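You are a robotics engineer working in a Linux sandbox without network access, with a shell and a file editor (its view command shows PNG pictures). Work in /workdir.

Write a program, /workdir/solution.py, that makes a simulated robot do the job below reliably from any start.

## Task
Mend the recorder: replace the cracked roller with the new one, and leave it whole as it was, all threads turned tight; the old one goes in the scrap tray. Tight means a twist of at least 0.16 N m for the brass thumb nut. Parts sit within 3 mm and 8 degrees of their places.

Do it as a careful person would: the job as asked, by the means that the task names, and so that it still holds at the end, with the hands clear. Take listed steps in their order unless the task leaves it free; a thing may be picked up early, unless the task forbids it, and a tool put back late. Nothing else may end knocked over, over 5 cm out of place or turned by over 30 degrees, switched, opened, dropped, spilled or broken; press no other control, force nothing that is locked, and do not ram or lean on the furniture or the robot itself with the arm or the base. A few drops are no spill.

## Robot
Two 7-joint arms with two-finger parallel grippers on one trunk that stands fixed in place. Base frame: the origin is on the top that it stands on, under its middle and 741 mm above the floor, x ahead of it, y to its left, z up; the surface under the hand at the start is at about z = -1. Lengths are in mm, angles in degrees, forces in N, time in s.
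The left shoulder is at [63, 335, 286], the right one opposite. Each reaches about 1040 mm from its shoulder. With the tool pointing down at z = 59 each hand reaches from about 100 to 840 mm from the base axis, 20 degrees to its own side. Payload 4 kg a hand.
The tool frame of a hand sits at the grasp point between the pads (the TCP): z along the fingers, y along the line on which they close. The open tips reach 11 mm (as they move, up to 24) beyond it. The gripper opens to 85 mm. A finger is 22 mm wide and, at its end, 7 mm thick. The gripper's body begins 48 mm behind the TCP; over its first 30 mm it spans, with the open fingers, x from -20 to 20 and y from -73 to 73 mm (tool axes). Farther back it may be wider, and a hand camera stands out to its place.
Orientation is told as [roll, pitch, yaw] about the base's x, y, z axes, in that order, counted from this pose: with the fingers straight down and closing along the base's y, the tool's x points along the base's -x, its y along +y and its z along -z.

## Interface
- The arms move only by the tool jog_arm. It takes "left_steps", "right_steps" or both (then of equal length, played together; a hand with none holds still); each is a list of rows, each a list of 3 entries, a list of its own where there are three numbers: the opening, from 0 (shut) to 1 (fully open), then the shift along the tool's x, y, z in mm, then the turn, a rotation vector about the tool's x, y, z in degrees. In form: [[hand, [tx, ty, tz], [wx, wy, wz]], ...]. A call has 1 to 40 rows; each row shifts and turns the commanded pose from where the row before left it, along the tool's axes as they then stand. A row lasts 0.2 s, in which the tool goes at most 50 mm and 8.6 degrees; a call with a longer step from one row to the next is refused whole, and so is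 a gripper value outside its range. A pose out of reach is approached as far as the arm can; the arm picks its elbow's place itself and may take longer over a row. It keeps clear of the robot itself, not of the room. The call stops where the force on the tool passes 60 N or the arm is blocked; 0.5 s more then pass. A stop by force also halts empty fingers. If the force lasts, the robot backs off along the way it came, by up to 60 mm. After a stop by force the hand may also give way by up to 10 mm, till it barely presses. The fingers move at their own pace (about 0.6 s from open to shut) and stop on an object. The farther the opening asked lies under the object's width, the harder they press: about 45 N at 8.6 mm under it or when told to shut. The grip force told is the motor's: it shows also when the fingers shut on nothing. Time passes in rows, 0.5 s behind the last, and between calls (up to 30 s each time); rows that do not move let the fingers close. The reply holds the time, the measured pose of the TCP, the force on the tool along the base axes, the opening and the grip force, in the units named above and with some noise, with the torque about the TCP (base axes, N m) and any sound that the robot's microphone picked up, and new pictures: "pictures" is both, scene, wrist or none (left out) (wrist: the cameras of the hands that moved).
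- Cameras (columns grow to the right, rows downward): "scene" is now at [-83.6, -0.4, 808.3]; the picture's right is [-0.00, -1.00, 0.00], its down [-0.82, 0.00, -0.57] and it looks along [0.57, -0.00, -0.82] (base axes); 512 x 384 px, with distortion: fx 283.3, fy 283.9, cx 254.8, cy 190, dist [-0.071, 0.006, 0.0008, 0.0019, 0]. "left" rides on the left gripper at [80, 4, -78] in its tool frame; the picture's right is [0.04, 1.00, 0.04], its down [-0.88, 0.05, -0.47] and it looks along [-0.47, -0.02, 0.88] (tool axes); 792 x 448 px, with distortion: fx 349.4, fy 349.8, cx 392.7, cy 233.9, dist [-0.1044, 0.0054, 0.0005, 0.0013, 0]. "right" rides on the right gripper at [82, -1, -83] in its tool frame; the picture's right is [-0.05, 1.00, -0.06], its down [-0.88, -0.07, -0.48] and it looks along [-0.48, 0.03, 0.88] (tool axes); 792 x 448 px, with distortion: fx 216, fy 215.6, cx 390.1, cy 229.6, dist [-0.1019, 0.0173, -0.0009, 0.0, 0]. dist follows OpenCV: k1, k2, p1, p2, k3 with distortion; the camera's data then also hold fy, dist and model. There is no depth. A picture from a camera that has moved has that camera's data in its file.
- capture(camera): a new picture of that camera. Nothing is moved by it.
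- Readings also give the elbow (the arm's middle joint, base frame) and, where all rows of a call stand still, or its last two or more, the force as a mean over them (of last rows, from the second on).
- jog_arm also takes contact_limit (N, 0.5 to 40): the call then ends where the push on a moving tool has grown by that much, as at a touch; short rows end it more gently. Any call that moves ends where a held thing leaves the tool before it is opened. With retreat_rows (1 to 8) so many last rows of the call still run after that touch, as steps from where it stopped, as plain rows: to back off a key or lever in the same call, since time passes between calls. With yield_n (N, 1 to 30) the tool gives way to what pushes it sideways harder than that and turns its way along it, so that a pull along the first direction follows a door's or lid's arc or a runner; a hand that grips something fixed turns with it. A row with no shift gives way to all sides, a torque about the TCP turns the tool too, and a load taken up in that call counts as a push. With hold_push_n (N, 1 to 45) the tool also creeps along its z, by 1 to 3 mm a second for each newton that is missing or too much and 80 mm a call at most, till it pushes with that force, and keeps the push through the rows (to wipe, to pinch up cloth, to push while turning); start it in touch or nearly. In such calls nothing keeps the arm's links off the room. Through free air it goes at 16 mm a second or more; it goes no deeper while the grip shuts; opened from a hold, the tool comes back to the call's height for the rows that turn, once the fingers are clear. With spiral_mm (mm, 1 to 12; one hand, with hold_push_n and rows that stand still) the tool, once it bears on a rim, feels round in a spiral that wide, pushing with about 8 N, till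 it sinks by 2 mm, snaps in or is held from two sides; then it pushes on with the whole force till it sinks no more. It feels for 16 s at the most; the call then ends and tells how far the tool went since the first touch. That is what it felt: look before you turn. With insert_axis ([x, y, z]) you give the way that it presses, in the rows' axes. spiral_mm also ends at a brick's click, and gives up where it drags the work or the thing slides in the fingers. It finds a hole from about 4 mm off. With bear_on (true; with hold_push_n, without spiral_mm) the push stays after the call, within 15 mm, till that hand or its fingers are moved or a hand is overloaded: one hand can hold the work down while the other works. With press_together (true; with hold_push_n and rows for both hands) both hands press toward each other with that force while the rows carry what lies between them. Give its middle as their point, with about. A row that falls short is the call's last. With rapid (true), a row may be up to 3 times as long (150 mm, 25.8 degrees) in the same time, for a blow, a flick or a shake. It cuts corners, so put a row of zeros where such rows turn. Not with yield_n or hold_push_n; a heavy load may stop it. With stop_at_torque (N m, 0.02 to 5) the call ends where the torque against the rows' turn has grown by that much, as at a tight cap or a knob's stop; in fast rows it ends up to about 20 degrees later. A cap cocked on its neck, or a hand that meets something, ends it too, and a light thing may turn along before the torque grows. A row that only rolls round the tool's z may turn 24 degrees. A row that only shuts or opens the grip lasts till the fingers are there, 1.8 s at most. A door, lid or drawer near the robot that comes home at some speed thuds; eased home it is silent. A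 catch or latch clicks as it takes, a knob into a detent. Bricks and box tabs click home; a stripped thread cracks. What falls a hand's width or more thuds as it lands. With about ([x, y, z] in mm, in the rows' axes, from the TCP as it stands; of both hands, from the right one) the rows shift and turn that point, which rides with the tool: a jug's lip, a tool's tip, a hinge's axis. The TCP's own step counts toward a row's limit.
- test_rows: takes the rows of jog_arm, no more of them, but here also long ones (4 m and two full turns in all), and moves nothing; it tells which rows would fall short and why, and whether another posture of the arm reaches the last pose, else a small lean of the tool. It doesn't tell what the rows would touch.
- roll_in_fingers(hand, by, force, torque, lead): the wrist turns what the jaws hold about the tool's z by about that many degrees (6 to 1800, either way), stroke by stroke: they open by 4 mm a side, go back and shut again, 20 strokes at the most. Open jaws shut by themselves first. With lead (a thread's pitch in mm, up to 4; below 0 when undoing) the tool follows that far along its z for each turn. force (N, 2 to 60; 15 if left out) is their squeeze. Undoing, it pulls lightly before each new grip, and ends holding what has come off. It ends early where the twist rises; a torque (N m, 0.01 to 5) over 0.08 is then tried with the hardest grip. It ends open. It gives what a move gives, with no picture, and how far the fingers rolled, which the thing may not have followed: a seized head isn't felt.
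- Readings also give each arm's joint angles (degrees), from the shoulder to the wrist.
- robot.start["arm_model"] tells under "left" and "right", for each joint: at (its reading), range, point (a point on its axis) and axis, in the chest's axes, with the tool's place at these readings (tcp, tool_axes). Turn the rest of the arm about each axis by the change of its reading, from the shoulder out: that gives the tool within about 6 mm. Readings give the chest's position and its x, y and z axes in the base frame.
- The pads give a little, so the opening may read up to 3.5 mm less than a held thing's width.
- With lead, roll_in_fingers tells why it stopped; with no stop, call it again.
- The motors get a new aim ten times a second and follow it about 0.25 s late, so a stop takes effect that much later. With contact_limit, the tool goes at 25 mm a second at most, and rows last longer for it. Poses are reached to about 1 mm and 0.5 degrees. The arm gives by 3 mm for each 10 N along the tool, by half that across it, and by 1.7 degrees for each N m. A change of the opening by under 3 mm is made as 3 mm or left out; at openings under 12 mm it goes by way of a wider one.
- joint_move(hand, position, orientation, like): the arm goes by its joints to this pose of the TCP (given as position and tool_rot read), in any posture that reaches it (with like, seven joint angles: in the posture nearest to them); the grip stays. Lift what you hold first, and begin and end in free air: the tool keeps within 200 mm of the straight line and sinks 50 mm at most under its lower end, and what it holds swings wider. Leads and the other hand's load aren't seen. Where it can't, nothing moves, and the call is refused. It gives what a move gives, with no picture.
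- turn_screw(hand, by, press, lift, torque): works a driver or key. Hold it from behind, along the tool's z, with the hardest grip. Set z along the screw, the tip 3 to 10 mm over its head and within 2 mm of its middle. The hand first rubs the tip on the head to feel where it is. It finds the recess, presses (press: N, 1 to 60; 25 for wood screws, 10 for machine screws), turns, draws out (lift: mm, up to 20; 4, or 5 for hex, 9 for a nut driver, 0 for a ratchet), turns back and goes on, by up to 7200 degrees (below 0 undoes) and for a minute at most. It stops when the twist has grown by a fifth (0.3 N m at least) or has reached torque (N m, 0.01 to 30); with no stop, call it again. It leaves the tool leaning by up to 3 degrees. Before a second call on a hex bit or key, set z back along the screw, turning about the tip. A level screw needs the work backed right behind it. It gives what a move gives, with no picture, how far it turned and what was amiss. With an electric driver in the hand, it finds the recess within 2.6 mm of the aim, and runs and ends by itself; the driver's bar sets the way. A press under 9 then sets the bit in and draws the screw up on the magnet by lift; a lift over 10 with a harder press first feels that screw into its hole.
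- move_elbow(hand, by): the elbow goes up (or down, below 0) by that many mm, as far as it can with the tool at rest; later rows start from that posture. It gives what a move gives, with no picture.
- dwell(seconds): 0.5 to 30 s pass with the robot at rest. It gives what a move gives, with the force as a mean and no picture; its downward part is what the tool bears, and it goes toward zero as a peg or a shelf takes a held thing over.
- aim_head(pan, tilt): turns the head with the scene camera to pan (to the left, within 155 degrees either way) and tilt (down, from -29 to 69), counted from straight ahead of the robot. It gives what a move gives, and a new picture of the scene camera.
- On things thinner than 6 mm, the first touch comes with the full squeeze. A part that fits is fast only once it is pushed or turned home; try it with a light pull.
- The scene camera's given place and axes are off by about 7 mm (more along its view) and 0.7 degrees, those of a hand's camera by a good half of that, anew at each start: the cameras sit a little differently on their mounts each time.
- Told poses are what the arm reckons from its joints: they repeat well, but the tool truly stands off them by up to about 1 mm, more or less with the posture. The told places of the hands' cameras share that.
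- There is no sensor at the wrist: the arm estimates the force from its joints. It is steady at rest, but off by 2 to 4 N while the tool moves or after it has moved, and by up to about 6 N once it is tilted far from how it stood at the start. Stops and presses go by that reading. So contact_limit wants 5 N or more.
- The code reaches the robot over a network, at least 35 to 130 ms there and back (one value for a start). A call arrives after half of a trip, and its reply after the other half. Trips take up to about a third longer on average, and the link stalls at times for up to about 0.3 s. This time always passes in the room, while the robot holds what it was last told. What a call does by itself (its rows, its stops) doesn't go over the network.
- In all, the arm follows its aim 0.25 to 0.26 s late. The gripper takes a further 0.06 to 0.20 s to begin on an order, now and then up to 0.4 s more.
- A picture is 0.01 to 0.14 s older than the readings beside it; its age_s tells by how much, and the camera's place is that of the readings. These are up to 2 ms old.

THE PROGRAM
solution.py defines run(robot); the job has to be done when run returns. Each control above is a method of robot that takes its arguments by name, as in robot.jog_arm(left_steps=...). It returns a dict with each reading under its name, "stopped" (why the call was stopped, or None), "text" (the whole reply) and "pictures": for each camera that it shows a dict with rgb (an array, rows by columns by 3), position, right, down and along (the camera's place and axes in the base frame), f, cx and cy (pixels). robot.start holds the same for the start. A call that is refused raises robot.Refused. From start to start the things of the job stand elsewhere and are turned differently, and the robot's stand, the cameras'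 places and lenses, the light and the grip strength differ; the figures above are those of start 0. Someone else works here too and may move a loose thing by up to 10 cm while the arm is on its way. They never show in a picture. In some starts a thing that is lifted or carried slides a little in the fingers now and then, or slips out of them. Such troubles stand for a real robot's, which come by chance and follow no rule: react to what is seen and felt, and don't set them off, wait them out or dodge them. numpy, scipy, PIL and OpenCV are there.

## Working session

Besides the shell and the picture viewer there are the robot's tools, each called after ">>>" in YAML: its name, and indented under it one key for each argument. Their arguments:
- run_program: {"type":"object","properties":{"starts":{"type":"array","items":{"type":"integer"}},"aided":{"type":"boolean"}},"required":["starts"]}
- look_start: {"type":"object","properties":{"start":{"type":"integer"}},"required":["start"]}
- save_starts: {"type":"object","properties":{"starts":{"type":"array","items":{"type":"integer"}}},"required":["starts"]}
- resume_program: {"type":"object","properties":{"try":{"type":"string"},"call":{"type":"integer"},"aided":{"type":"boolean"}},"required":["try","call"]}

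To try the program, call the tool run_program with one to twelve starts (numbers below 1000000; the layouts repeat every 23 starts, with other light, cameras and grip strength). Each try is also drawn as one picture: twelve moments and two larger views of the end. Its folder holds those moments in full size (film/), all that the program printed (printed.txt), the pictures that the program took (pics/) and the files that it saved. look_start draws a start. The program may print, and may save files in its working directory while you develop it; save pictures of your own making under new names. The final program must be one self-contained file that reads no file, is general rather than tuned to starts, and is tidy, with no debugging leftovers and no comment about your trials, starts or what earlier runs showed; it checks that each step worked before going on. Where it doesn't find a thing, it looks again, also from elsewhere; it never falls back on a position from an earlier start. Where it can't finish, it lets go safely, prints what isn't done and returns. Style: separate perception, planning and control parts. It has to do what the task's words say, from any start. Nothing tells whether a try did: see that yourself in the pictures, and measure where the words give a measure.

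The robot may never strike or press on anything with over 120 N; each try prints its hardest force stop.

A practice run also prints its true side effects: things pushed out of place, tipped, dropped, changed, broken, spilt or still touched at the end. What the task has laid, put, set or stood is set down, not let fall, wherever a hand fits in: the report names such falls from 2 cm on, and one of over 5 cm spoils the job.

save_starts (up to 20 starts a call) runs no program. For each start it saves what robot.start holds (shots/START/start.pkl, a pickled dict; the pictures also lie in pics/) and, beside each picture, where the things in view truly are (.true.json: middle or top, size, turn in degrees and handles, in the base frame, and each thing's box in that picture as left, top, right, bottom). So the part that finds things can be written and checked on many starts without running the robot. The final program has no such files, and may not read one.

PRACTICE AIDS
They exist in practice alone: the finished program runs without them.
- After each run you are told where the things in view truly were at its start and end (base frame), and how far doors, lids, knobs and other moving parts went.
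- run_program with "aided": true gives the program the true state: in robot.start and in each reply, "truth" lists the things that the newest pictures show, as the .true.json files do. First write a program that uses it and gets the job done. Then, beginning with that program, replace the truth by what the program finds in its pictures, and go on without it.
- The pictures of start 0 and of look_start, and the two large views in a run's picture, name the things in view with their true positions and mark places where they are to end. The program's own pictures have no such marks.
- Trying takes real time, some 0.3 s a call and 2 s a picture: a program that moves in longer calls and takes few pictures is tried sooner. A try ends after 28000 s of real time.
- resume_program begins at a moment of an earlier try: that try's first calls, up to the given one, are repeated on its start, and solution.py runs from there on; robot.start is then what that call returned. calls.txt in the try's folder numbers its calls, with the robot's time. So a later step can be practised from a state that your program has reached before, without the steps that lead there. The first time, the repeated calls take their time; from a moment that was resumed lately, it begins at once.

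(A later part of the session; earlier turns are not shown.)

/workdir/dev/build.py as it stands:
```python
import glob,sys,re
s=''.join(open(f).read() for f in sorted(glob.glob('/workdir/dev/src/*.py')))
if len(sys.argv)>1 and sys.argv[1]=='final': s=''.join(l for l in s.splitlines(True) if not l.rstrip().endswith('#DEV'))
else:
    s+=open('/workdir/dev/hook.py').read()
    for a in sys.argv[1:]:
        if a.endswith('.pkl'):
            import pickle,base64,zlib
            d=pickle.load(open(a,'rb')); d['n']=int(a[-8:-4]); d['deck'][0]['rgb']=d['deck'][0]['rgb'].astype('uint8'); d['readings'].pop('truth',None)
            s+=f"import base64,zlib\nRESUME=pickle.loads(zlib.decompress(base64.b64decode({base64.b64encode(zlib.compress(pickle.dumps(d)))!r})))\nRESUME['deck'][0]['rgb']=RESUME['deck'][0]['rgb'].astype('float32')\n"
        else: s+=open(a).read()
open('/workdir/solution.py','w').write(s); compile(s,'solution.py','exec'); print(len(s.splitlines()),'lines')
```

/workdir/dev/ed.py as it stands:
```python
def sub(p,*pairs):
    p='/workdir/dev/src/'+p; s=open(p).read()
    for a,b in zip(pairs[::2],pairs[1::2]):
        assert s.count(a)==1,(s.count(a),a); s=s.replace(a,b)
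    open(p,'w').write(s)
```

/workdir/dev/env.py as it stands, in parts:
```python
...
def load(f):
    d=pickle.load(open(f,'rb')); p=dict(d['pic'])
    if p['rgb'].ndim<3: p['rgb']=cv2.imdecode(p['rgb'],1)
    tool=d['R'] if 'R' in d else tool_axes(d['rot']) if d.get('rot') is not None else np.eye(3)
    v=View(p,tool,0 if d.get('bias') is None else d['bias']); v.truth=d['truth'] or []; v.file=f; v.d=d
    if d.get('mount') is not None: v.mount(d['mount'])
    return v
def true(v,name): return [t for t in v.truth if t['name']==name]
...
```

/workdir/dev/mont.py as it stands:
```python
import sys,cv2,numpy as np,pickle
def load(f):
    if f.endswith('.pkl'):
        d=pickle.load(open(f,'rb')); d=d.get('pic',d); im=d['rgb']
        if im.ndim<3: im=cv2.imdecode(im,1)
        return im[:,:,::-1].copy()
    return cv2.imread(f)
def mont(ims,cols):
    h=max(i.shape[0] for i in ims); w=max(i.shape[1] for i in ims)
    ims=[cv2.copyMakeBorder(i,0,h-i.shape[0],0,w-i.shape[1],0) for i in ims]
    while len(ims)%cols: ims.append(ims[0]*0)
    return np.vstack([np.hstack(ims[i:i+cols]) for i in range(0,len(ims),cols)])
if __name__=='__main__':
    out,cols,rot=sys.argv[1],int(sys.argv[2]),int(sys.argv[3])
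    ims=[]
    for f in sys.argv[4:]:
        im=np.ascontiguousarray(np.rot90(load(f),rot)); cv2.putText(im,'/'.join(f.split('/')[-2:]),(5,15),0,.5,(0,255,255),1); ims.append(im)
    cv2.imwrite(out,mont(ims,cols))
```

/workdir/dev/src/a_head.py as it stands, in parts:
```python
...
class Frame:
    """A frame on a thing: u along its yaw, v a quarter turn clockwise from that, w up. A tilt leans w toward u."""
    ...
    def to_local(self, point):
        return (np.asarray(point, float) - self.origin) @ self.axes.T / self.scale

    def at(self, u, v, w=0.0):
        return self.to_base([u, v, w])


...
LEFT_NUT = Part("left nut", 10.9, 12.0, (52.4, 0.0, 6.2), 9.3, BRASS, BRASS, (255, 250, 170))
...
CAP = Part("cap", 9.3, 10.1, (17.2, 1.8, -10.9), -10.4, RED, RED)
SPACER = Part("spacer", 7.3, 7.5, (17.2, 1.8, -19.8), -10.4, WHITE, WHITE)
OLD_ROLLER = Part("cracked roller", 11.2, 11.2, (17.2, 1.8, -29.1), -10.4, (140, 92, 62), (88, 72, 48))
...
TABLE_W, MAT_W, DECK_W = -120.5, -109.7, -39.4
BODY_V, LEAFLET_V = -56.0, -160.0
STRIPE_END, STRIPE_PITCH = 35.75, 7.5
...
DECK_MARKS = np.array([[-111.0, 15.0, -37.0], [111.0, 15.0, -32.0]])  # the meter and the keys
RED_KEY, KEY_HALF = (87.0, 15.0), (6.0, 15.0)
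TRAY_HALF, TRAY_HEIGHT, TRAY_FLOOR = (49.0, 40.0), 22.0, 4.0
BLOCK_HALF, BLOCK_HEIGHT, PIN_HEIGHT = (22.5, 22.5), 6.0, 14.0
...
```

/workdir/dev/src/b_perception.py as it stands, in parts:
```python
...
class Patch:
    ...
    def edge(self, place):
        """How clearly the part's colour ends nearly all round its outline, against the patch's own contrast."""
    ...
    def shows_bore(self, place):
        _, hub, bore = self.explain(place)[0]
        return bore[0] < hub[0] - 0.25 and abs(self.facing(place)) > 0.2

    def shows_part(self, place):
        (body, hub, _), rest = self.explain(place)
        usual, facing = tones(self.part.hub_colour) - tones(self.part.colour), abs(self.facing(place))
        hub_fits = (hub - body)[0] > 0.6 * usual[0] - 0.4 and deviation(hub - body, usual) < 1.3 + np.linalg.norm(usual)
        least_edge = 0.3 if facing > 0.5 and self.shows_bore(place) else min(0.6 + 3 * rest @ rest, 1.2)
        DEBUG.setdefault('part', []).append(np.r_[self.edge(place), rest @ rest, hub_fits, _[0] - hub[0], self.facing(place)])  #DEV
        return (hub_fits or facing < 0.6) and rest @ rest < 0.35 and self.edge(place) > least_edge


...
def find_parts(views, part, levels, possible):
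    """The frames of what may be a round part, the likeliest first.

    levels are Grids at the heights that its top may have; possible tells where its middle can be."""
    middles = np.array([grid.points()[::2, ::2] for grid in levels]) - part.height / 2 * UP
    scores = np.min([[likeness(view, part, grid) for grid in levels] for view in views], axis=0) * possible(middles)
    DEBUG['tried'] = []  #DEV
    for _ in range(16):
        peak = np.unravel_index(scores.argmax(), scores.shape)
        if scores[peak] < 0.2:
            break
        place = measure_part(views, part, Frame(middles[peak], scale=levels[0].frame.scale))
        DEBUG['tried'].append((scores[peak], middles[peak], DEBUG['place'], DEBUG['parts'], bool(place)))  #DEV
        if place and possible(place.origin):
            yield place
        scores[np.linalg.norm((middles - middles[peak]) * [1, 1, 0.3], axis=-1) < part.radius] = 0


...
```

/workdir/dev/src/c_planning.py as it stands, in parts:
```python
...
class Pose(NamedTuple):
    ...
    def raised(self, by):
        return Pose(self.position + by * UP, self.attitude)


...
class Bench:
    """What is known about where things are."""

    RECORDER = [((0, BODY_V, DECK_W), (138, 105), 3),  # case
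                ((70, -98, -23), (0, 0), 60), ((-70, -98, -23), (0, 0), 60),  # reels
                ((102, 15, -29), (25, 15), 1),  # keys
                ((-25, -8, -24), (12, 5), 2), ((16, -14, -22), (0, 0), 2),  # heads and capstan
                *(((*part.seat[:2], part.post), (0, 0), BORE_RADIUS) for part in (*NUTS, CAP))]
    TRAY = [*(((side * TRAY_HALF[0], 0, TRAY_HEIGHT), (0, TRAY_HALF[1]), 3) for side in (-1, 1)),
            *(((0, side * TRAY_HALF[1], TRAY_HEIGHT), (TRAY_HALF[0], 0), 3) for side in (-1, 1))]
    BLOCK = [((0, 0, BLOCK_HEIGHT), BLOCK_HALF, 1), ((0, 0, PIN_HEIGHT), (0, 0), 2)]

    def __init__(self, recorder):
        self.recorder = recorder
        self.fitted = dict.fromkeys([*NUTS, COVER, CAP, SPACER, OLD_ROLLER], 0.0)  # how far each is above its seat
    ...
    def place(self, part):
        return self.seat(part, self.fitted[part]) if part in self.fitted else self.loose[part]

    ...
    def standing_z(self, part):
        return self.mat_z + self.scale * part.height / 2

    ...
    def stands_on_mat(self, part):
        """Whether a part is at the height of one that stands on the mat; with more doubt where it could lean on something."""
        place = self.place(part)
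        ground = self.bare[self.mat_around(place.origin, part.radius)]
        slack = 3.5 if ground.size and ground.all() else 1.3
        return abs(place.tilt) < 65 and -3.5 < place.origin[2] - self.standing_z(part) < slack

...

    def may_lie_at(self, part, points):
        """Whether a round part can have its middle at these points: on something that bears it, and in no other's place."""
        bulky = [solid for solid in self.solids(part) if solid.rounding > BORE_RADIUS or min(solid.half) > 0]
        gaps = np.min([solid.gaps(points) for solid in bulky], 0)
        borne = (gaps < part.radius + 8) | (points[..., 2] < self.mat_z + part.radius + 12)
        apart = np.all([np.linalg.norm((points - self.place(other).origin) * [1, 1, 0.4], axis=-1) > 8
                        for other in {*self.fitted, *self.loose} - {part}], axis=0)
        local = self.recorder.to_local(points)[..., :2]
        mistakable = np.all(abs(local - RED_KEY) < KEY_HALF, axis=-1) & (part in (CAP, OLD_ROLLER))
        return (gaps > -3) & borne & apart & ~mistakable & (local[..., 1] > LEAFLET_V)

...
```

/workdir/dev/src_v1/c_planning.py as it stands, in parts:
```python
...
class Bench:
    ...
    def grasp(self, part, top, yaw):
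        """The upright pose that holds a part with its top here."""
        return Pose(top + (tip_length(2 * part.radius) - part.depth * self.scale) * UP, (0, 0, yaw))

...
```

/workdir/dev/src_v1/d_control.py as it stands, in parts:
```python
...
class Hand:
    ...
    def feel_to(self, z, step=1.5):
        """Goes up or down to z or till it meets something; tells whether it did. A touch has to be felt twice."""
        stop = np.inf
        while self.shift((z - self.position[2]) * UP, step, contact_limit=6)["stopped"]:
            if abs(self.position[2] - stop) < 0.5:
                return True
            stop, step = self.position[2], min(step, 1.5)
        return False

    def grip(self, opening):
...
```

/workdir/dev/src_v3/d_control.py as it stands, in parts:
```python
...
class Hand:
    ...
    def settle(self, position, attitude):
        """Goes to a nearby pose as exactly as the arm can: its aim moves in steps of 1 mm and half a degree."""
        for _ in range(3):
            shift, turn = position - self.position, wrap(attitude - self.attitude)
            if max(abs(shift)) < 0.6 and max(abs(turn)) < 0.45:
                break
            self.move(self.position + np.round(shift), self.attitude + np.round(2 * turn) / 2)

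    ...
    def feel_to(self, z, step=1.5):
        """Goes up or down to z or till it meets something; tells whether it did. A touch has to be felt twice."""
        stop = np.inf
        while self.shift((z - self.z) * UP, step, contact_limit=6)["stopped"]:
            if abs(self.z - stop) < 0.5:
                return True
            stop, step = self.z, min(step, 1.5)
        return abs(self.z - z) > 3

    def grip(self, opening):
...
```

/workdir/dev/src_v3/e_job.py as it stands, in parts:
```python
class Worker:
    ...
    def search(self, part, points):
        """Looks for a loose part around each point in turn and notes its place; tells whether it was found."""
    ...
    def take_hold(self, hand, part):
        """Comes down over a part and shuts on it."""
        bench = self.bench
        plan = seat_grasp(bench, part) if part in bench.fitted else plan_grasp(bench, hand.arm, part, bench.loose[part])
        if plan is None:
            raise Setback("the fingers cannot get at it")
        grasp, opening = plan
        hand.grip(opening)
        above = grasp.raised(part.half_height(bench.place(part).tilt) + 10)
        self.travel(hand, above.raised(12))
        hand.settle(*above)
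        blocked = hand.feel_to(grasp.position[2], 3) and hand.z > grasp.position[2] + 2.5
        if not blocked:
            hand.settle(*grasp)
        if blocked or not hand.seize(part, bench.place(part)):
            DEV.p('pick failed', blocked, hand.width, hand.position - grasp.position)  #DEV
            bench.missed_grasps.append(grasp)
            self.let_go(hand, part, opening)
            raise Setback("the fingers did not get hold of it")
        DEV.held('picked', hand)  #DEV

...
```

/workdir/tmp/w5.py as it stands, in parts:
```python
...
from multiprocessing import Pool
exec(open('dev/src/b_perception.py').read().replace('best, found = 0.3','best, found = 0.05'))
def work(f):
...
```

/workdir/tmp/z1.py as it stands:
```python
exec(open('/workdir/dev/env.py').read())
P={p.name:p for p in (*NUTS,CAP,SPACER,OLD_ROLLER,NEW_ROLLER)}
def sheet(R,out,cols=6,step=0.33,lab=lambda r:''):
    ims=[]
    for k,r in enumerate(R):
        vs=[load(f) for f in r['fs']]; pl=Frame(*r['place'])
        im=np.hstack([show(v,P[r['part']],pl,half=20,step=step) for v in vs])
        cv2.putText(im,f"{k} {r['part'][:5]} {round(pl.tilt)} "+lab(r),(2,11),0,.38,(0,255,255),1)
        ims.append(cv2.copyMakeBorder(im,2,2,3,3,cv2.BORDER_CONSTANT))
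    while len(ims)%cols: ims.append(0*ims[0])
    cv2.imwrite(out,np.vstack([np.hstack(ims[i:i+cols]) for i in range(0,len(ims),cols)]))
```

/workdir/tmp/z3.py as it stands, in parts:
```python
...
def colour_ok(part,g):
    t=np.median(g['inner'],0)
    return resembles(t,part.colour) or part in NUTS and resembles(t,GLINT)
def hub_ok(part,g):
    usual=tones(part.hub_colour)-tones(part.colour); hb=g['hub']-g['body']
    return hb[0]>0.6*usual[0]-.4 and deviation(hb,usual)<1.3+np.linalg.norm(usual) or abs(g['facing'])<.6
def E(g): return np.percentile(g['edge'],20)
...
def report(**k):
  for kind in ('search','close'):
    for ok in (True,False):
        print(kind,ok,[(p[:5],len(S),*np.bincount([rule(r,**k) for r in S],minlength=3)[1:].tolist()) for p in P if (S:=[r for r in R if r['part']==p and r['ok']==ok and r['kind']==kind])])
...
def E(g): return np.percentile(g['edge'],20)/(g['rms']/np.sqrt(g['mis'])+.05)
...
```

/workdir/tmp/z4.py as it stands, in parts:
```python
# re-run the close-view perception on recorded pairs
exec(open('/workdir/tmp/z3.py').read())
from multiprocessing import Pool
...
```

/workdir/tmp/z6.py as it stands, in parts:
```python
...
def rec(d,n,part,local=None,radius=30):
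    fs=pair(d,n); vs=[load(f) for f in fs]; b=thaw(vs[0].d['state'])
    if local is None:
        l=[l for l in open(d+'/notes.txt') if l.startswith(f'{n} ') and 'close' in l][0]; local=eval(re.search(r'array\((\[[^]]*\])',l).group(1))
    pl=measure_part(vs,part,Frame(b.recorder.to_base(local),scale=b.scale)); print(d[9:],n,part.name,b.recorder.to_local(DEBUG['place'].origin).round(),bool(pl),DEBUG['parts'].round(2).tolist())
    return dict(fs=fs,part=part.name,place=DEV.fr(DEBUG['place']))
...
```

```bash
cd /workdir && cat > tmp/y2.py <<'E'
exec(open('/workdir/dev/env.py').read())
import json
seen=set()
for f in sorted(glob.glob('shots/*/pics/*scene.true.json')+glob.glob('shots/*/*scene.true.json')):
    T=json.load(open(f)); T=T if isinstance(T,list) else T.get('things',T)
    g=lambda n:next((t for t in T if t['name']==n),None)
    c,l,b=g('head cover'),g('recorder leaflet'),g('recorder project board')
    if not(c and l and b): continue
    F=Frame(c['centre'],c['yaw'],1.025); s=int(f.split('/')[1])
    if s%23 in seen: continue
    seen.add(s%23)
    L=Frame(l['centre'],l['yaw']); B=Frame(b['centre'],b['yaw'])
    lc=[L.at(a*l['size'][0]/2,l['size'][1]/2) for a in(-1,1)]; bc=[B.at(a*b['size'][0]/2,-b['size'][1]/2) for a in(-1,1)]
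    print(s,'leaflet',F.to_local(lc)[:,:2].round().astype(int).tolist(),'board rear',F.to_local(bc)[:,:2].round().astype(int).tolist(),'gap',(-B.to_local(lc)[:,1]-b['size'][1]/2).round(),'x',np.array(lc)[:,0].round())
E
python tmp/y2.py
```

```text
0 leaflet [[-150, -286], [234, -253]] board rear [[-261, -250], [365, -117]] gap [ 60. 108.] x [306. 293.]
1 leaflet [[-72, -230], [321, -250]] board rear [[-327, -186], [314, -186]] gap [45. 66.] x [310. 317.]
10 leaflet [[-163, -286], [224, -259]] board rear [[-339, -186], [312, -220]] gap [93. 44.] x [265. 328.]
1000 leaflet [[-162, -236], [220, -310]] board rear [[-327, -203], [338, -203]] gap [ 33. 110.] x [313. 265.]
13 leaflet [[-268, -279], [111, -246]] board rear [[-335, -174], [297, -185]] gap [106.  65.] x [286. 293.]
14 leaflet [[-108, -295], [255, -184]] board rear [[-272, -258], [358, -125]] gap [72. 38.] x [294. 280.]
15 leaflet [[-232, -182], [167, -224]] board rear [[-328, -162], [331, -173]] gap [19. 54.] x [319. 297.]
16 leaflet [[-132, -253], [255, -274]] board rear [[-365, -144], [309, -214]] gap [87. 66.] x [274. 274.]
17 leaflet [[-189, -288], [218, -273]] board rear [[-301, -219], [347, -174]] gap [78. 92.] x [276. 291.]
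2 leaflet [[-233, -274], [166, -253]] board rear [[-295, -231], [365, -138]] gap [52. 88.] x [287. 273.]
20 leaflet [[-138, -240], [243, -253]] board rear [[-343, -144], [314, -213]] gap [76. 48.] x [269. 330.]
21 leaflet [[-69, -229], [325, -208]] board rear [[-295, -218], [370, -136]] gap [40. 68.] x [306. 292.]
22 leaflet [[-180, -191], [182, -360]] board rear [[-365, -135], [299, -264]] gap [ 20. 119.] x [331. 260.]
3 leaflet [[-164, -275], [220, -165]] board rear [[-310, -246], [320, -123]] gap [58. 22.] x [339. 361.]
31 leaflet [[-297, -206], [97, -254]] board rear [[-324, -156], [303, -233]] gap [47. 47.] x [333. 318.]
4 leaflet [[-202, -255], [197, -220]] board rear [[-354, -178], [311, -202]] gap [73. 23.] x [289. 353.]
5 leaflet [[-213, -282], [168, -275]] board rear [[-329, -177], [310, -211]] gap [101.  73.] x [251. 299.]
6 leaflet [[-205, -185], [159, -325]] board rear [[-341, -145], [298, -212]] gap [ 26. 130.] x [332. 262.]
7 leaflet [[-255, -296], [123, -243]] board rear [[-330, -236], [330, -167]] gap [69. 55.] x [306. 279.]
9 leaflet [[-186, -284], [212, -235]] board rear [[-304, -172], [329, -183]] gap [113.  56.] x [279. 329.]
```

```bash
cd /workdir && cat > tmp/y3.py <<'E'
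import glob,re,sys,numpy as np
from collections import defaultdict
A=defaultdict(list)
for d in sorted(sum([glob.glob(p) for p in sys.argv[1:]],[])):
    Z=[]
    for l in open(d+'/notes.txt'):
        m=re.match(r"\d+ \d+ close ([a-z ]+) \(array\((\[[^]]*\])\), (-?\d+)\) \('true', array\((\[[^]]*\])\), (\d+)",l)
        if m and m[1]!='cover':
            loc,e,t=eval(m[2]),eval(m[4]),int(m[5])
            if np.linalg.norm(e)<12 and t in(0,180): Z.append(e[2]); A[m[1][-6:].replace('t nut','nut')[-3:],t].append(e[2])
    print(d[5:],len(Z),np.round([min(Z),np.median(Z),max(Z)],1),end='; ')
print()
for k,v in sorted(A.items()): print(k,len(v),np.round(np.percentile(v,[0,5,50,95,100]),1))
E
python tmp/y3.py 'runs/04[012]_*'; head -12 runs/042_start101/notes.txt | cut -c1-200; grep ' close ' runs/042_start101/notes.txt | cut -c1-150 | head -12
```

```text
040_start0 7 [-2.2 -0.9  0.2]; 040_start10 6 [-1.   0.1  0.4]; 040_start14 6 [-1.6 -0.5  1.3]; 040_start15 6 [-2.1 -0.6  0.7]; 040_start16 7 [-2.9 -1.2  0.4]; 040_start17 6 [-1.8 -0.5  0.9]; 040_start20 6 [-2.2  0.3  1.2]; 040_start4 6 [-0.5 -0.3  1.3]; 040_start46 7 [-1.8 -1.   1. ]; 040_start61 7 [-1.8 -0.2  1.3]; 040_start7 7 [-1.3 -0.7 -0.1]; 040_start9 6 [-1.6 -0.5  1.2]; 041_start1 42 [-2.7 -1.   0.6]; 041_start11 40 [-2.2 -0.5  1.2]; 041_start12 43 [-2.3 -1.   0.5]; 041_start13 36 [-3.3 -0.6  1.9]; 041_start18 35 [-2.3 -0.5  0.7]; 041_start2 41 [-2.4 -0.8  1.6]; 041_start3 46 [-2.7 -0.5  0.9]; 041_start5 36 [-2.5 -0.3  1.1]; 041_start6 39 [-2.7 -0.7  0.5]; 041_start8 37 [-2.1 -0.9  0.9]; 042_start100 2 [-1.8 -1.6 -1.4]; 042_start101 17 [-5.6 -4.2 -0.9]; 042_start102 8 [-2.2 -0.2  1.3]; 042_start103 6 [-1.3 -0.3  0.9]; 042_start104 6 [-1.5 -0.1  1.9]; 042_start105 6 [-1.3 -0.3  0.3]; 042_start106 5 [-1.5 -0.7  0.7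]; 042_start107 7 [-1.3 -0.2  1.1]; 042_start108 5 [-0.   0.2  1.5]; 042_start109 6 [-1.6 -0.4  1.2]; 042_start110 7 [-1.  -0.2  0.8]; 042_start111 9 [-1.2 -0.3  2.2]; 
('cap', 0) 85 [-2.3 -1.5 -0.4  1.2  2.2]
('cap', 180) 24 [-1.  -1.  -0.4  0.9  1.1]
('cer', 0) 83 [-2.5 -2.2 -0.7  0.   0.5]
('cer', 180) 32 [-1.6 -1.5 -0.6  0.4  0.8]
('ler', 0) 165 [-2.7 -2.1 -1.   0.1  0.4]
('ler', 180) 35 [-2.2 -1.8 -0.7 -0.1  0.1]
('nut', 0) 104 [-2.7 -1.3  0.2  1.2  1.9]
('nut', 180) 28 [-5.6 -5.  -2.8 -1.1 -0.7]
2 0 == 0 get_bearings
30 51 recorder [569.27  32.16 116.4 ] 89.84 0.989 (array([570.,  32., 117.]), 90.0) [-0.78  3.55 -2.92 -0.3   0.11 -0.1 ] 9
52 80 right [570.03  32.25 116.4 ] 89.8 0.989 (array([570.,  32., 117.]), 90.0) [-0.85 -1.66 10.11 -0.38  0.15  0.2 ] 7
55 85 == 1 find_supplies
60 89 slabs None ([659.0, -183.0, 20.0], -110.0) [-212.8     1.37]
65 94 slabs (array([ 658.97, -181.15]), 68.0) ([659.0, -183.0, 20.0], -110.0) [-212.8     2.67]
70 100 search new roller None ('true', array([-228.,  -42., -103.]), 0) 0
70 100  lead new roller (array([-227.,  -42., -105.]), 0) ('true', array([ 0.02,  0.69, -2.83]), 0) 1
75 109 close new roller (array([-228.,  -43., -105.]), 0) ('true', array([-0.71,  0.22, -2.58]), 0) 1
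75 109 == 2 unscrew left nut
87 126 picked left nut l w 22.1 [-0.18  0.   21.07] 0 (array([ 0.49,  0.1 , -1.47]), 0)
130 242 off after 9
75 109 close new roller (array([-228.,  -43., -105.]), 0) ('true', array([-0.71,  0.22, -2.58]), 0) 1
147 277 close left nut None ('true', array([ 119.,  147., -114.]), 180) 16
154 301 close left nut None ('true', array([ 119.,  147., -114.]), 180) 16
161 325 close left nut None ('true', array([ 119.,  147., -114.]), 180) 16
180 381 close left nut (array([125.,  12., -38.]), 69) ('true', array([-133.73,    6.87,   74.65]), 180) 2
185 388 close left nut None ('true', array([ 119.,  147., -114.]), 180) 16
192 411 close left nut None ('true', array([ 119.,  147., -114.]), 180) 16
199 435 close left nut None ('true', array([ 119.,  147., -114.]), 180) 16
214 472 close left nut (array([ 119.,  146., -118.]), 0) ('true', array([-0.99,  0.2 , -4.08]), 180) 1
418 841 close new roller (array([-227.,  -43., -105.]), 0) ('true', array([-0.65,  0.17, -2.26]), 0) 1
444 881 close spacer (array([ 203.,  -97., -107.]), 0) ('true', array([-1.32,  0.25, -2.5 ]), 0) 1
472 924 close cap (array([ 245.,  -68., -105.]), 0) ('true', array([-0.91,  0.54, -1.38]), 0) 1
```

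```bash
cd /workdir && cat > tmp/z8.py <<'E'
exec(open('/workdir/tmp/z6.py').read())
R=[rec('runs/042_start101',180,LEFT_NUT),rec('runs/042_start101',590,LEFT_NUT),rec('runs/042_start100',560,SPACER)]
for l in open('runs/042_start100/notes.txt'):
    if ' close spacer (' in l and int(l.split()[0])>560: R.append(rec('runs/042_start100',int(l.split()[0]),SPACER))
sheet(R[:6],'tmp/s.png',cols=3,step=0.2)
E
python tmp/z8.py; awk '$1>=130 && $1<=215' runs/042_start101/notes.txt | grep -E 'lead|search' | cut -c1-150
```

```text
start101 180 left nut [125.  12. -38.] True [[0.54, 0.11, 1.0, 0.11, 0.28], [1.09, 0.1, 1.0, -0.07, -0.09]]
start101 590 left nut [ 246.  -55. -107.] True [[1.06, 0.28, 1.0, -1.48, 1.0], [1.47, 0.11, 1.0, -1.08, 0.89]]
start100 560 spacer [-70. -98. -30.] True [[1.76, 0.03, 1.0, 0.09, 1.0], [0.54, 0.06, 1.0, 0.14, 0.88]]
start100 639 spacer [-70. -98. -30.] False [[0.0, 0.03, 1.0, 0.11, 1.0], [0.0, 0.06, 1.0, 0.1, 0.89]]
start100 644 spacer [-69. -97. -25.] True [[1.66, 0.05, 1.0, 0.21, 1.0], [1.19, 0.09, 1.0, -0.02, 0.87]]
start100 694 spacer [-70. -98. -31.] False [[0.0, 0.03, 1.0, 0.07, 1.0], [0.0, 0.06, 1.0, 0.15, 0.88]]
141 259 search left nut None ('true', array([ 119.,  147., -114.]), 180) 1
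141 259  lead left nut (array([127.,  19., -30.]), 61) ('true', array([-127.02,    8.38,   82.68]), 180) 11
175 363 search left nut None ('true', array([ 119.,  147., -114.]), 180) 21
175 363  lead left nut (array([127.,  11., -30.]), 51) ('true', array([-134.23,    8.81,   82.31]), 180) 13
208 462 search left nut None ('true', array([ 119.,  147., -114.]), 180) 16
208 462  lead left nut (array([ 118.,  147., -115.]), 0) ('true', array([-0.13, -0.23, -1.37]), 180) 1
```

View /workdir/tmp/s.png

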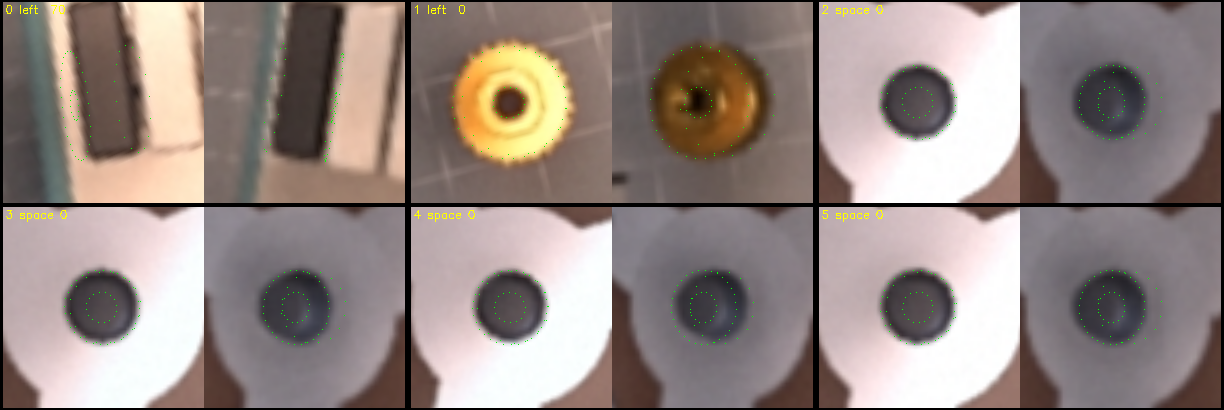

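```bash
cd /workdir && cat > tmp/z9.py <<'E'
exec(open('/workdir/tmp/z3.py').read())
def bore2(g,f=.5): return abs(g['facing'])>f and (g['bore']-g['hub'])[0]<-.25
def rule(r,ff=2,allv=False):
    part=P[r['part']]; G=r['g']
    if not all(g['whole'] and E(g)>.15 and colour_ok(part,g) for g in G): return 0
    if part is not CAP and any(abs(g['facing'])>ff for g in G) and not any(bore2(g,.2) for g in G): return 0
    return int(any(hub_ok(part,g) and E(g)>(.3 if bore2(g) else min(1.2,.6+3*g['mis'])) and g['mis']<.35 for g in G))
for kw in (dict(),dict(ff=.8),dict(ff=.65)):
    print(kw); report(**kw)
F=[r for r in R if r['ok'] and rule(r) and not rule(r,ff=.65)]
print(Counter((r['kind'],r['part'][:5],r['tilt'],*((r['local']/10).round()*10).astype(int).tolist()) for r in F).most_common(40))
E
python tmp/z9.py
```

```text
{}
search True [('left ', 391, 367, 0), ('cap', 154, 140, 0), ('space', 148, 118, 0), ('crack', 144, 135, 0), ('new r', 125, 122, 0)]
search False [('left ', 131, 2, 0), ('cap', 65, 13, 0), ('space', 146, 18, 0), ('crack', 121, 5, 0), ('new r', 132, 1, 0)]
close True [('left ', 312, 300, 0), ('cap', 142, 142, 0), ('space', 105, 95, 0), ('crack', 117, 117, 0), ('new r', 123, 122, 0)]
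close False [('left ', 55, 0, 0), ('space', 240, 0, 0), ('crack', 195, 0, 0), ('new r', 200, 0, 0)]
{'ff': 0.8}
search True [('left ', 391, 364, 0), ('cap', 154, 140, 0), ('space', 148, 118, 0), ('crack', 144, 134, 0), ('new r', 125, 122, 0)]
search False [('left ', 131, 2, 0), ('cap', 65, 13, 0), ('space', 146, 16, 0), ('crack', 121, 5, 0), ('new r', 132, 1, 0)]
close True [('left ', 312, 291, 0), ('cap', 142, 142, 0), ('space', 105, 95, 0), ('crack', 117, 117, 0), ('new r', 123, 122, 0)]
close False [('left ', 55, 0, 0), ('space', 240, 0, 0), ('crack', 195, 0, 0), ('new r', 200, 0, 0)]
{'ff': 0.65}
search True [('left ', 391, 364, 0), ('cap', 154, 140, 0), ('space', 148, 118, 0), ('crack', 144, 134, 0), ('new r', 125, 122, 0)]
search False [('left ', 131, 2, 0), ('cap', 65, 13, 0), ('space', 146, 16, 0), ('crack', 121, 5, 0), ('new r', 132, 1, 0)]
close True [('left ', 312, 291, 0), ('cap', 142, 142, 0), ('space', 105, 95, 0), ('crack', 117, 117, 0), ('new r', 123, 122, 0)]
close False [('left ', 55, 0, 0), ('space', 240, 0, 0), ('crack', 195, 0, 0), ('new r', 200, 0, 0)]
[(('close', 'left ', 140, 90, -30, -30), 9), (('search', 'left ', 141, 90, -30, -30), 2), (('search', 'crack', 0, -230, -110, -100), 1), (('search', 'left ', 140, 90, -30, -30), 1)]
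```

```bash
cd /workdir && python - <<'E'
exec(open('dev/ed.py').read())
sub('a_head.py','''RED_KEY, KEY_HALF = (87.0, 15.0), (6.0, 15.0)
''','''KEYS, KEYS_HALF = (104.0, 15.0, -29.0), (25.0, 15.0)
''','-56.0, -160.0','-56.0, -220.0')
sub('b_perception.py','''        least_edge = 0.3 if facing > 0.5 and self.shows_bore(place) else min(0.6 + 3 * rest @ rest, 1.2)
''','''        bored, misfit = facing > 0.5 and self.shows_bore(place), rest @ rest
        face_fits = facing < 0.6 or (hub_fits and (bored or self.part is not SPACER))
''','''        return (hub_fits or facing < 0.6) and rest @ rest < 0.35 and self.edge(place) > least_edge
''','''        return face_fits and misfit < 0.35 and self.edge(place) > (0.3 if bored else min(0.6 + 3 * misfit, 1.2))
''','if place and possible(place.origin):','if place and possible(place.origin, place.tilt):')
sub('c_planning.py','''                ((102, 15, -29), (25, 15), 1),  # keys
''','''                ((70, -98, -16), (0, 0), 7), ((-70, -98, -16), (0, 0), 7),  # their knobs
                (KEYS, KEYS_HALF, 1),
''','def may_lie_at(self, part, points):','def may_lie_at(self, part, points, tilt=0.0):',
'''        mistakable = np.all(abs(local - RED_KEY) < KEY_HALF, axis=-1) & (part in (CAP, OLD_ROLLER))
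        return (gaps > -3) & borne & apart & ~mistakable & (local[..., 1] > LEAFLET_V)''',
'''        key = np.all(abs(local - KEYS[:2]) < KEYS_HALF, axis=-1) & (30 < tilt < 150)  # looks like a part on its side
        return (gaps > -3) & borne & apart & ~key & (local[..., 1] > LEAFLET_V)''',
'''        slack = 3.5 if ground.size and ground.all() else 1.3
        return abs(place.tilt) < 65 and -3.5 < place.origin[2] - self.standing_z(part) < slack''',
'''        low, high = (-9.0, 3.5) if ground.size and ground.all() else (-6.0, 1.3)
        return abs(place.tilt) < 65 and low < place.origin[2] - self.standing_z(part) < high''')
sub('e_job.py','''        blocked = hand.feel_to(grasp.position[2], 3) and hand.z > grasp.position[2] + 2.5
        if not blocked:
            hand.settle(*grasp)
''','''        shortfall = hand.z - grasp.position[2] + 1 if hand.feel_to(grasp.position[2], 3) else 0
        blocked = shortfall > 3.5
        if not blocked:
            hand.settle(*grasp.raised(shortfall))
''')
E
awk '$1>=591 && $1<=602' runs/042_start101/trace.txt | cut -c1-200
```

```text
591 1098.4 screw_on>start_thread>put_on>fetch>pick_up>take_hold>grip l [518.9, 280.6, 82.9] [0.1, 0.3, 173.7] F [0.0, 2.1, 0.0] T -0.22 w 31.6 0.0 q [-5, 38, -16, 101, 14, 43, -12] ez 620 
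592 1099.4 w_on>start_thread>put_on>fetch>pick_up>take_hold>travel>move l [515.2, 275.5, 58.2] [0.1, 0.0, 167.9] F [0.6, 1.0, -1.2] T -0.1 w 31.6 0.1 q [-4, 40, -17, 102, 17, 40, -9] ez 608 
593 1100.3 w_on>start_thread>put_on>fetch>pick_up>take_hold>settle>move l [515.7, 275.5, 47.9] [0.1, 0.1, 168.0] F [-0.1, 1.4, -0.9] T -0.07 w 31.6 0.0 q [-4, 41, -16, 103, 17, 38, -10] ez 603 
594 1101.3 w_on>start_thread>put_on>fetch>pick_up>take_hold>settle>move l [515.6, 275.6, 46.7] [0.1, 0.0, 168.0] F [0.0, 1.3, -0.8] T -0.01 w 31.6 0.2 q [-4, 42, -16, 103, 17, 38, -10] ez 602 
595 1103.1 screw_on>start_thread>put_on>fetch>pick_up>take_hold>feel_to l [515.9, 275.6, 31.7] [0.0, 0.0, 168.0] F [0.1, 1.4, 2.0] T 0.03 w 31.6 0.3 q [-3, 43, -15, 103, 18, 36, -10] ez 594 
596 1104.1 w_on>start_thread>put_on>fetch>pick_up>take_hold>settle>move l [516.0, 275.5, 31.7] [0.0, 0.0, 168.0] F [-0.6, 1.6, 3.9] T 0.04 w 31.6 0.7 q [-3, 43, -15, 103, 18, 36, -10] ez 594 
597 1105.0 w_on>start_thread>put_on>fetch>pick_up>take_hold>settle>move l [516.0, 275.5, 31.7] [0.0, -0.1, 168.0] F [-1.0, 1.8, 6.1] T 0.04 w 31.6 0.3 q [-3, 43, -15, 103, 18, 36, -10] ez 594 
598 1106.0 w_on>start_thread>put_on>fetch>pick_up>take_hold>settle>move l [515.9, 275.6, 31.7] [0.0, 0.1, 168.0] F [-0.4, 1.6, 7.5] T 0.05 w 31.6 0.2 q [-3, 43, -15, 103, 18, 36, -10] ez 594 
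599 1107.9 ew_on>start_thread>put_on>fetch>pick_up>take_hold>seize>grip l [516.5, 274.7, 32.2] [0.0, 0.0, 167.7] F [-1.3, 0.5, 9.5] T 0.01 w 22.1 46.2 q [-3, 43, -15, 103, 18, 36, -10] ez 594 
600 1107.9 n>start_thread>put_on>fetch>pick_up>take_hold>held>snap>look capture {'camera': 'left'}
601 1110.6 screw_on>start_thread>put_on>fetch>pick_up>lift>feel_to l [515.2, 275.9, 41.2] [0.0, 0.0, 167.8] F [-0.3, 0.7, -1.1] T -0.2 w 22.1 46.9 q [-4, 42, -16, 103, 17, 37, -10] ez 600 
602 1113.5 free_hands>lift>feel_to l [515.6, 275.2, 55.8] [0.0, 0.1, 167.8] F [1.4, 0.0, -1.5] T -0.1 w 16.8 0.3 q [-4, 41, -17, 102, 17, 39, -10] ez 607 ['stopped in row 10 (left hand): the held thin
```

```bash
cd /workdir && python - <<'E'
exec(open('dev/ed.py').read())
sub('c_planning.py','else (-6.0, 1.3)','else (-4.0, 1.3)')
sub('d_control.py','''contact_limit=6)["stopped"]:
''','''contact_limit=6)["stopped"] or abs(self.z - z) > 3:
''','''        return abs(self.z - z) > 3
''','''        return False
''')
E
python dev/build.py; grep -E 'twist|pull' runs/042_start104/notes.txt | cut -c1-100; grep -h ' pull ' runs/04[0-2]_*/notes.txt | cut -c1-100 | awk '{printf "%s %s | ", $4, $(NF-1)}'; ls runs/042_start100/state*
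```

```text
1688 lines
243 454 == 5 pull_off cap
279 507   ! pull_off>bear heard: pop
279 507 pull left [-2.38  0.46 -7.5 ] 6.371264789408741
285 514 pulled cap l w 19.6 [-5.12  0.   20.39] -42 (array([1.17, 0.58, 0.57]), 1)
287 519   ! pull_off>set_elbow left hand out of reach, approached as far as the arm can: row 1
665 1100 twist 0 3.5 0.281
712 1144 twist 1 4.8999999999999995 0.185
757 1186 twist 2 6.8599999999999985 0.235
802 1227 twist 3 9.603999999999997 0.309
849 1272 twist 4 12.0 0.325
999 1517 twist 0 3.5 0.239
1047 1562 twist 1 4.8999999999999995 0.139
1092 1604 twist 2 6.8599999999999985 0.237
1137 1646 twist 3 9.603999999999997 0.27
1182 1688 twist 4 12.0 0.218
left ] | left ] | left ] | left ] | right ] | right ] | right ] | right ] | left ] | left ] | left ] | left ] | left ] | right ] | left ] | left ] | left ] | left ] | left ] | left ] | right ] | left ] | left ] | left ] | left ] | right ] | left ] | left ] | left ] | left ] | right ] | right ] | left ] | left ] | runs/042_start100/state0056.pkl
runs/042_start100/state0120.pkl
runs/042_start100/state0197.pkl
runs/042_start100/state0261.pkl
runs/042_start100/state0280.pkl
runs/042_start100/state0335.pkl
runs/042_start100/state0356.pkl
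runs/042_start100/state0393.pkl
runs/042_start100/state0430.pkl
```

```bash
cd /workdir && cat > tmp/y4.py <<'E'
import glob,re,sys
for d in sorted(sum([glob.glob(p) for p in sys.argv[1:]],[])):
    out=[]
    for key in ('pull_off>bear','press_home>bear'):
        F=[eval(re.search(r'F (\[[^]]*\])',l)[1])[2] for l in open(d+'/trace.txt') if key in l]
        out.append(f"{max(map(abs,F),default=0):.0f}({len(F)})")
    print(d[9:].replace('start','s'),*out,end=' | ')
E
python tmp/y4.py 'runs/03[78]_*' 'runs/04[0-2]_*'; python dev/build.py runs/042_start100/state0430.pkl
```

```text
s16 0(0) 0(0) | s46 0(0) 0(0) | s16 12(3) 0(0) | s47 8(2) 0(0) | s49 8(2) 0(0) | s53 13(3) 0(0) | s56 34(8) 0(0) | s58 12(3) 0(0) | s61 0(0) 0(0) | s66 9(3) 0(0) | s0 28(6) 35(11) | s10 14(4) 20(6) | s14 24(5) 40(11) | s15 8(2) 15(5) | s16 11(3) 20(6) | s17 6(2) 24(7) | s20 5(2) 16(5) | s4 6(2) 18(6) | s46 9(3) 27(9) | s61 5(2) 24(7) | s7 12(3) 29(8) | s9 0(1) 0(0) | s1 38(8) 0(0) | s11 6(2) 0(0) | s12 1(2) 0(0) | s13 7(2) 0(0) | s18 35(8) 0(0) | s2 0(1) 0(0) | s3 2(1) 0(0) | s5 11(3) 0(0) | s6 13(3) 0(0) | s8 4(2) 0(0) | s100 32(8) 0(0) | s101 14(3) 29(10) | s102 9(3) 35(12) | s103 11(3) 34(11) | s104 10(3) 35(11) | s105 2(2) 17(5) | s106 36(8) 38(11) | s107 4(2) 11(3) | s108 24(5) 26(8) | s109 8(2) 12(4) | s110 32(7) 39(12) | s111 23(5) 38(11) | 1691 lines
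```

>>> resume_program:
  try: "042_start100"
  call: 430
  aided: true

```text
start 100: the program ran to its end; ended at 1636 s after 555 calls; force stops 0; side effects: none; picture: runs/043_start100/film.png
truly, at the start (base frame, mm): head cover middle [569.0, 24.0, 95.0], turned 85.0 degrees; brass thumb nut middle [565.0, -28.0, 121.0], turned 85.0 degrees; brass thumb nut middle [573.0, 75.0, 121.0], turned 85.0 degrees; reel scrap top [443.0, -193.0, 10.0], turned 147.0 degrees; scrap tray middle [443.0, -193.0, 17.0], turned 147.0 degrees; recorder leaflet middle [232.0, -61.0, 124.0], turned 92.0 degrees; reel tape recorder middle [512.0, 28.0, 65.0], turned 85.0 degrees; recorder project board middle [517.0, 36.0, 7.0], turned 92.0 degrees; tour t-shirt middle [318.0, -459.0, 30.0], its own corners (two of the hem, then the upper outer ends) [[291.0, -400.0, -4.0], [340.0, -448.0, -4.0], [311.0, -565.0, -3.0], [279.0, -484.0, -4.0]], the middle of its top edge [296.0, -475.0, 72.0], 17% lying open
truly, at the end (base frame, mm): head cover middle [571.0, 22.0, 95.0], turned 85.0 degrees; brass thumb nut middle [566.0, -29.0, 121.0], turned -106.0 degrees; brass thumb nut middle [575.0, 74.0, 121.0], turned -128.0 degrees; cracked roller middle [444.0, -193.0, 16.0], turned -39.0 degrees; reel scrap top [444.0, -194.0, 10.0], turned 147.0 degrees; tour t-shirt middle [318.0, -459.0, 30.0], its own corners (two of the hem, then the upper outer ends) [[291.0, -400.0, -4.0], [340.0, -448.0, -4.0], [311.0, -565.0, -3.0], [279.0, -484.0, -4.0]], the middle of its top edge [296.0, -475.0, 72.0], 17% lying open; red patch plug middle [429.0, 472.0, 2.0], turned -28.0 degrees; red patch plug middle [393.0, 471.0, 2.0], turned -171.0 degrees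; orange patch plug middle [354.0, 470.0, 2.0], turned -5.0 degrees; orange patch plug middle [318.0, 468.0, 2.0], turned -166.0 degrees; red patch lead middle [406.0, 581.0, -2.0]; orange patch lead middle [331.0, 579.0, -2.0]; scrap tray middle [444.0, -194.0, 17.0], turned 147.0 degrees
The new roller is in, the recorder is whole again and the cracked roller is in the scrap tray.
```

```bash
cd /workdir && python dev/build.py
```

```text
1688 lines
```

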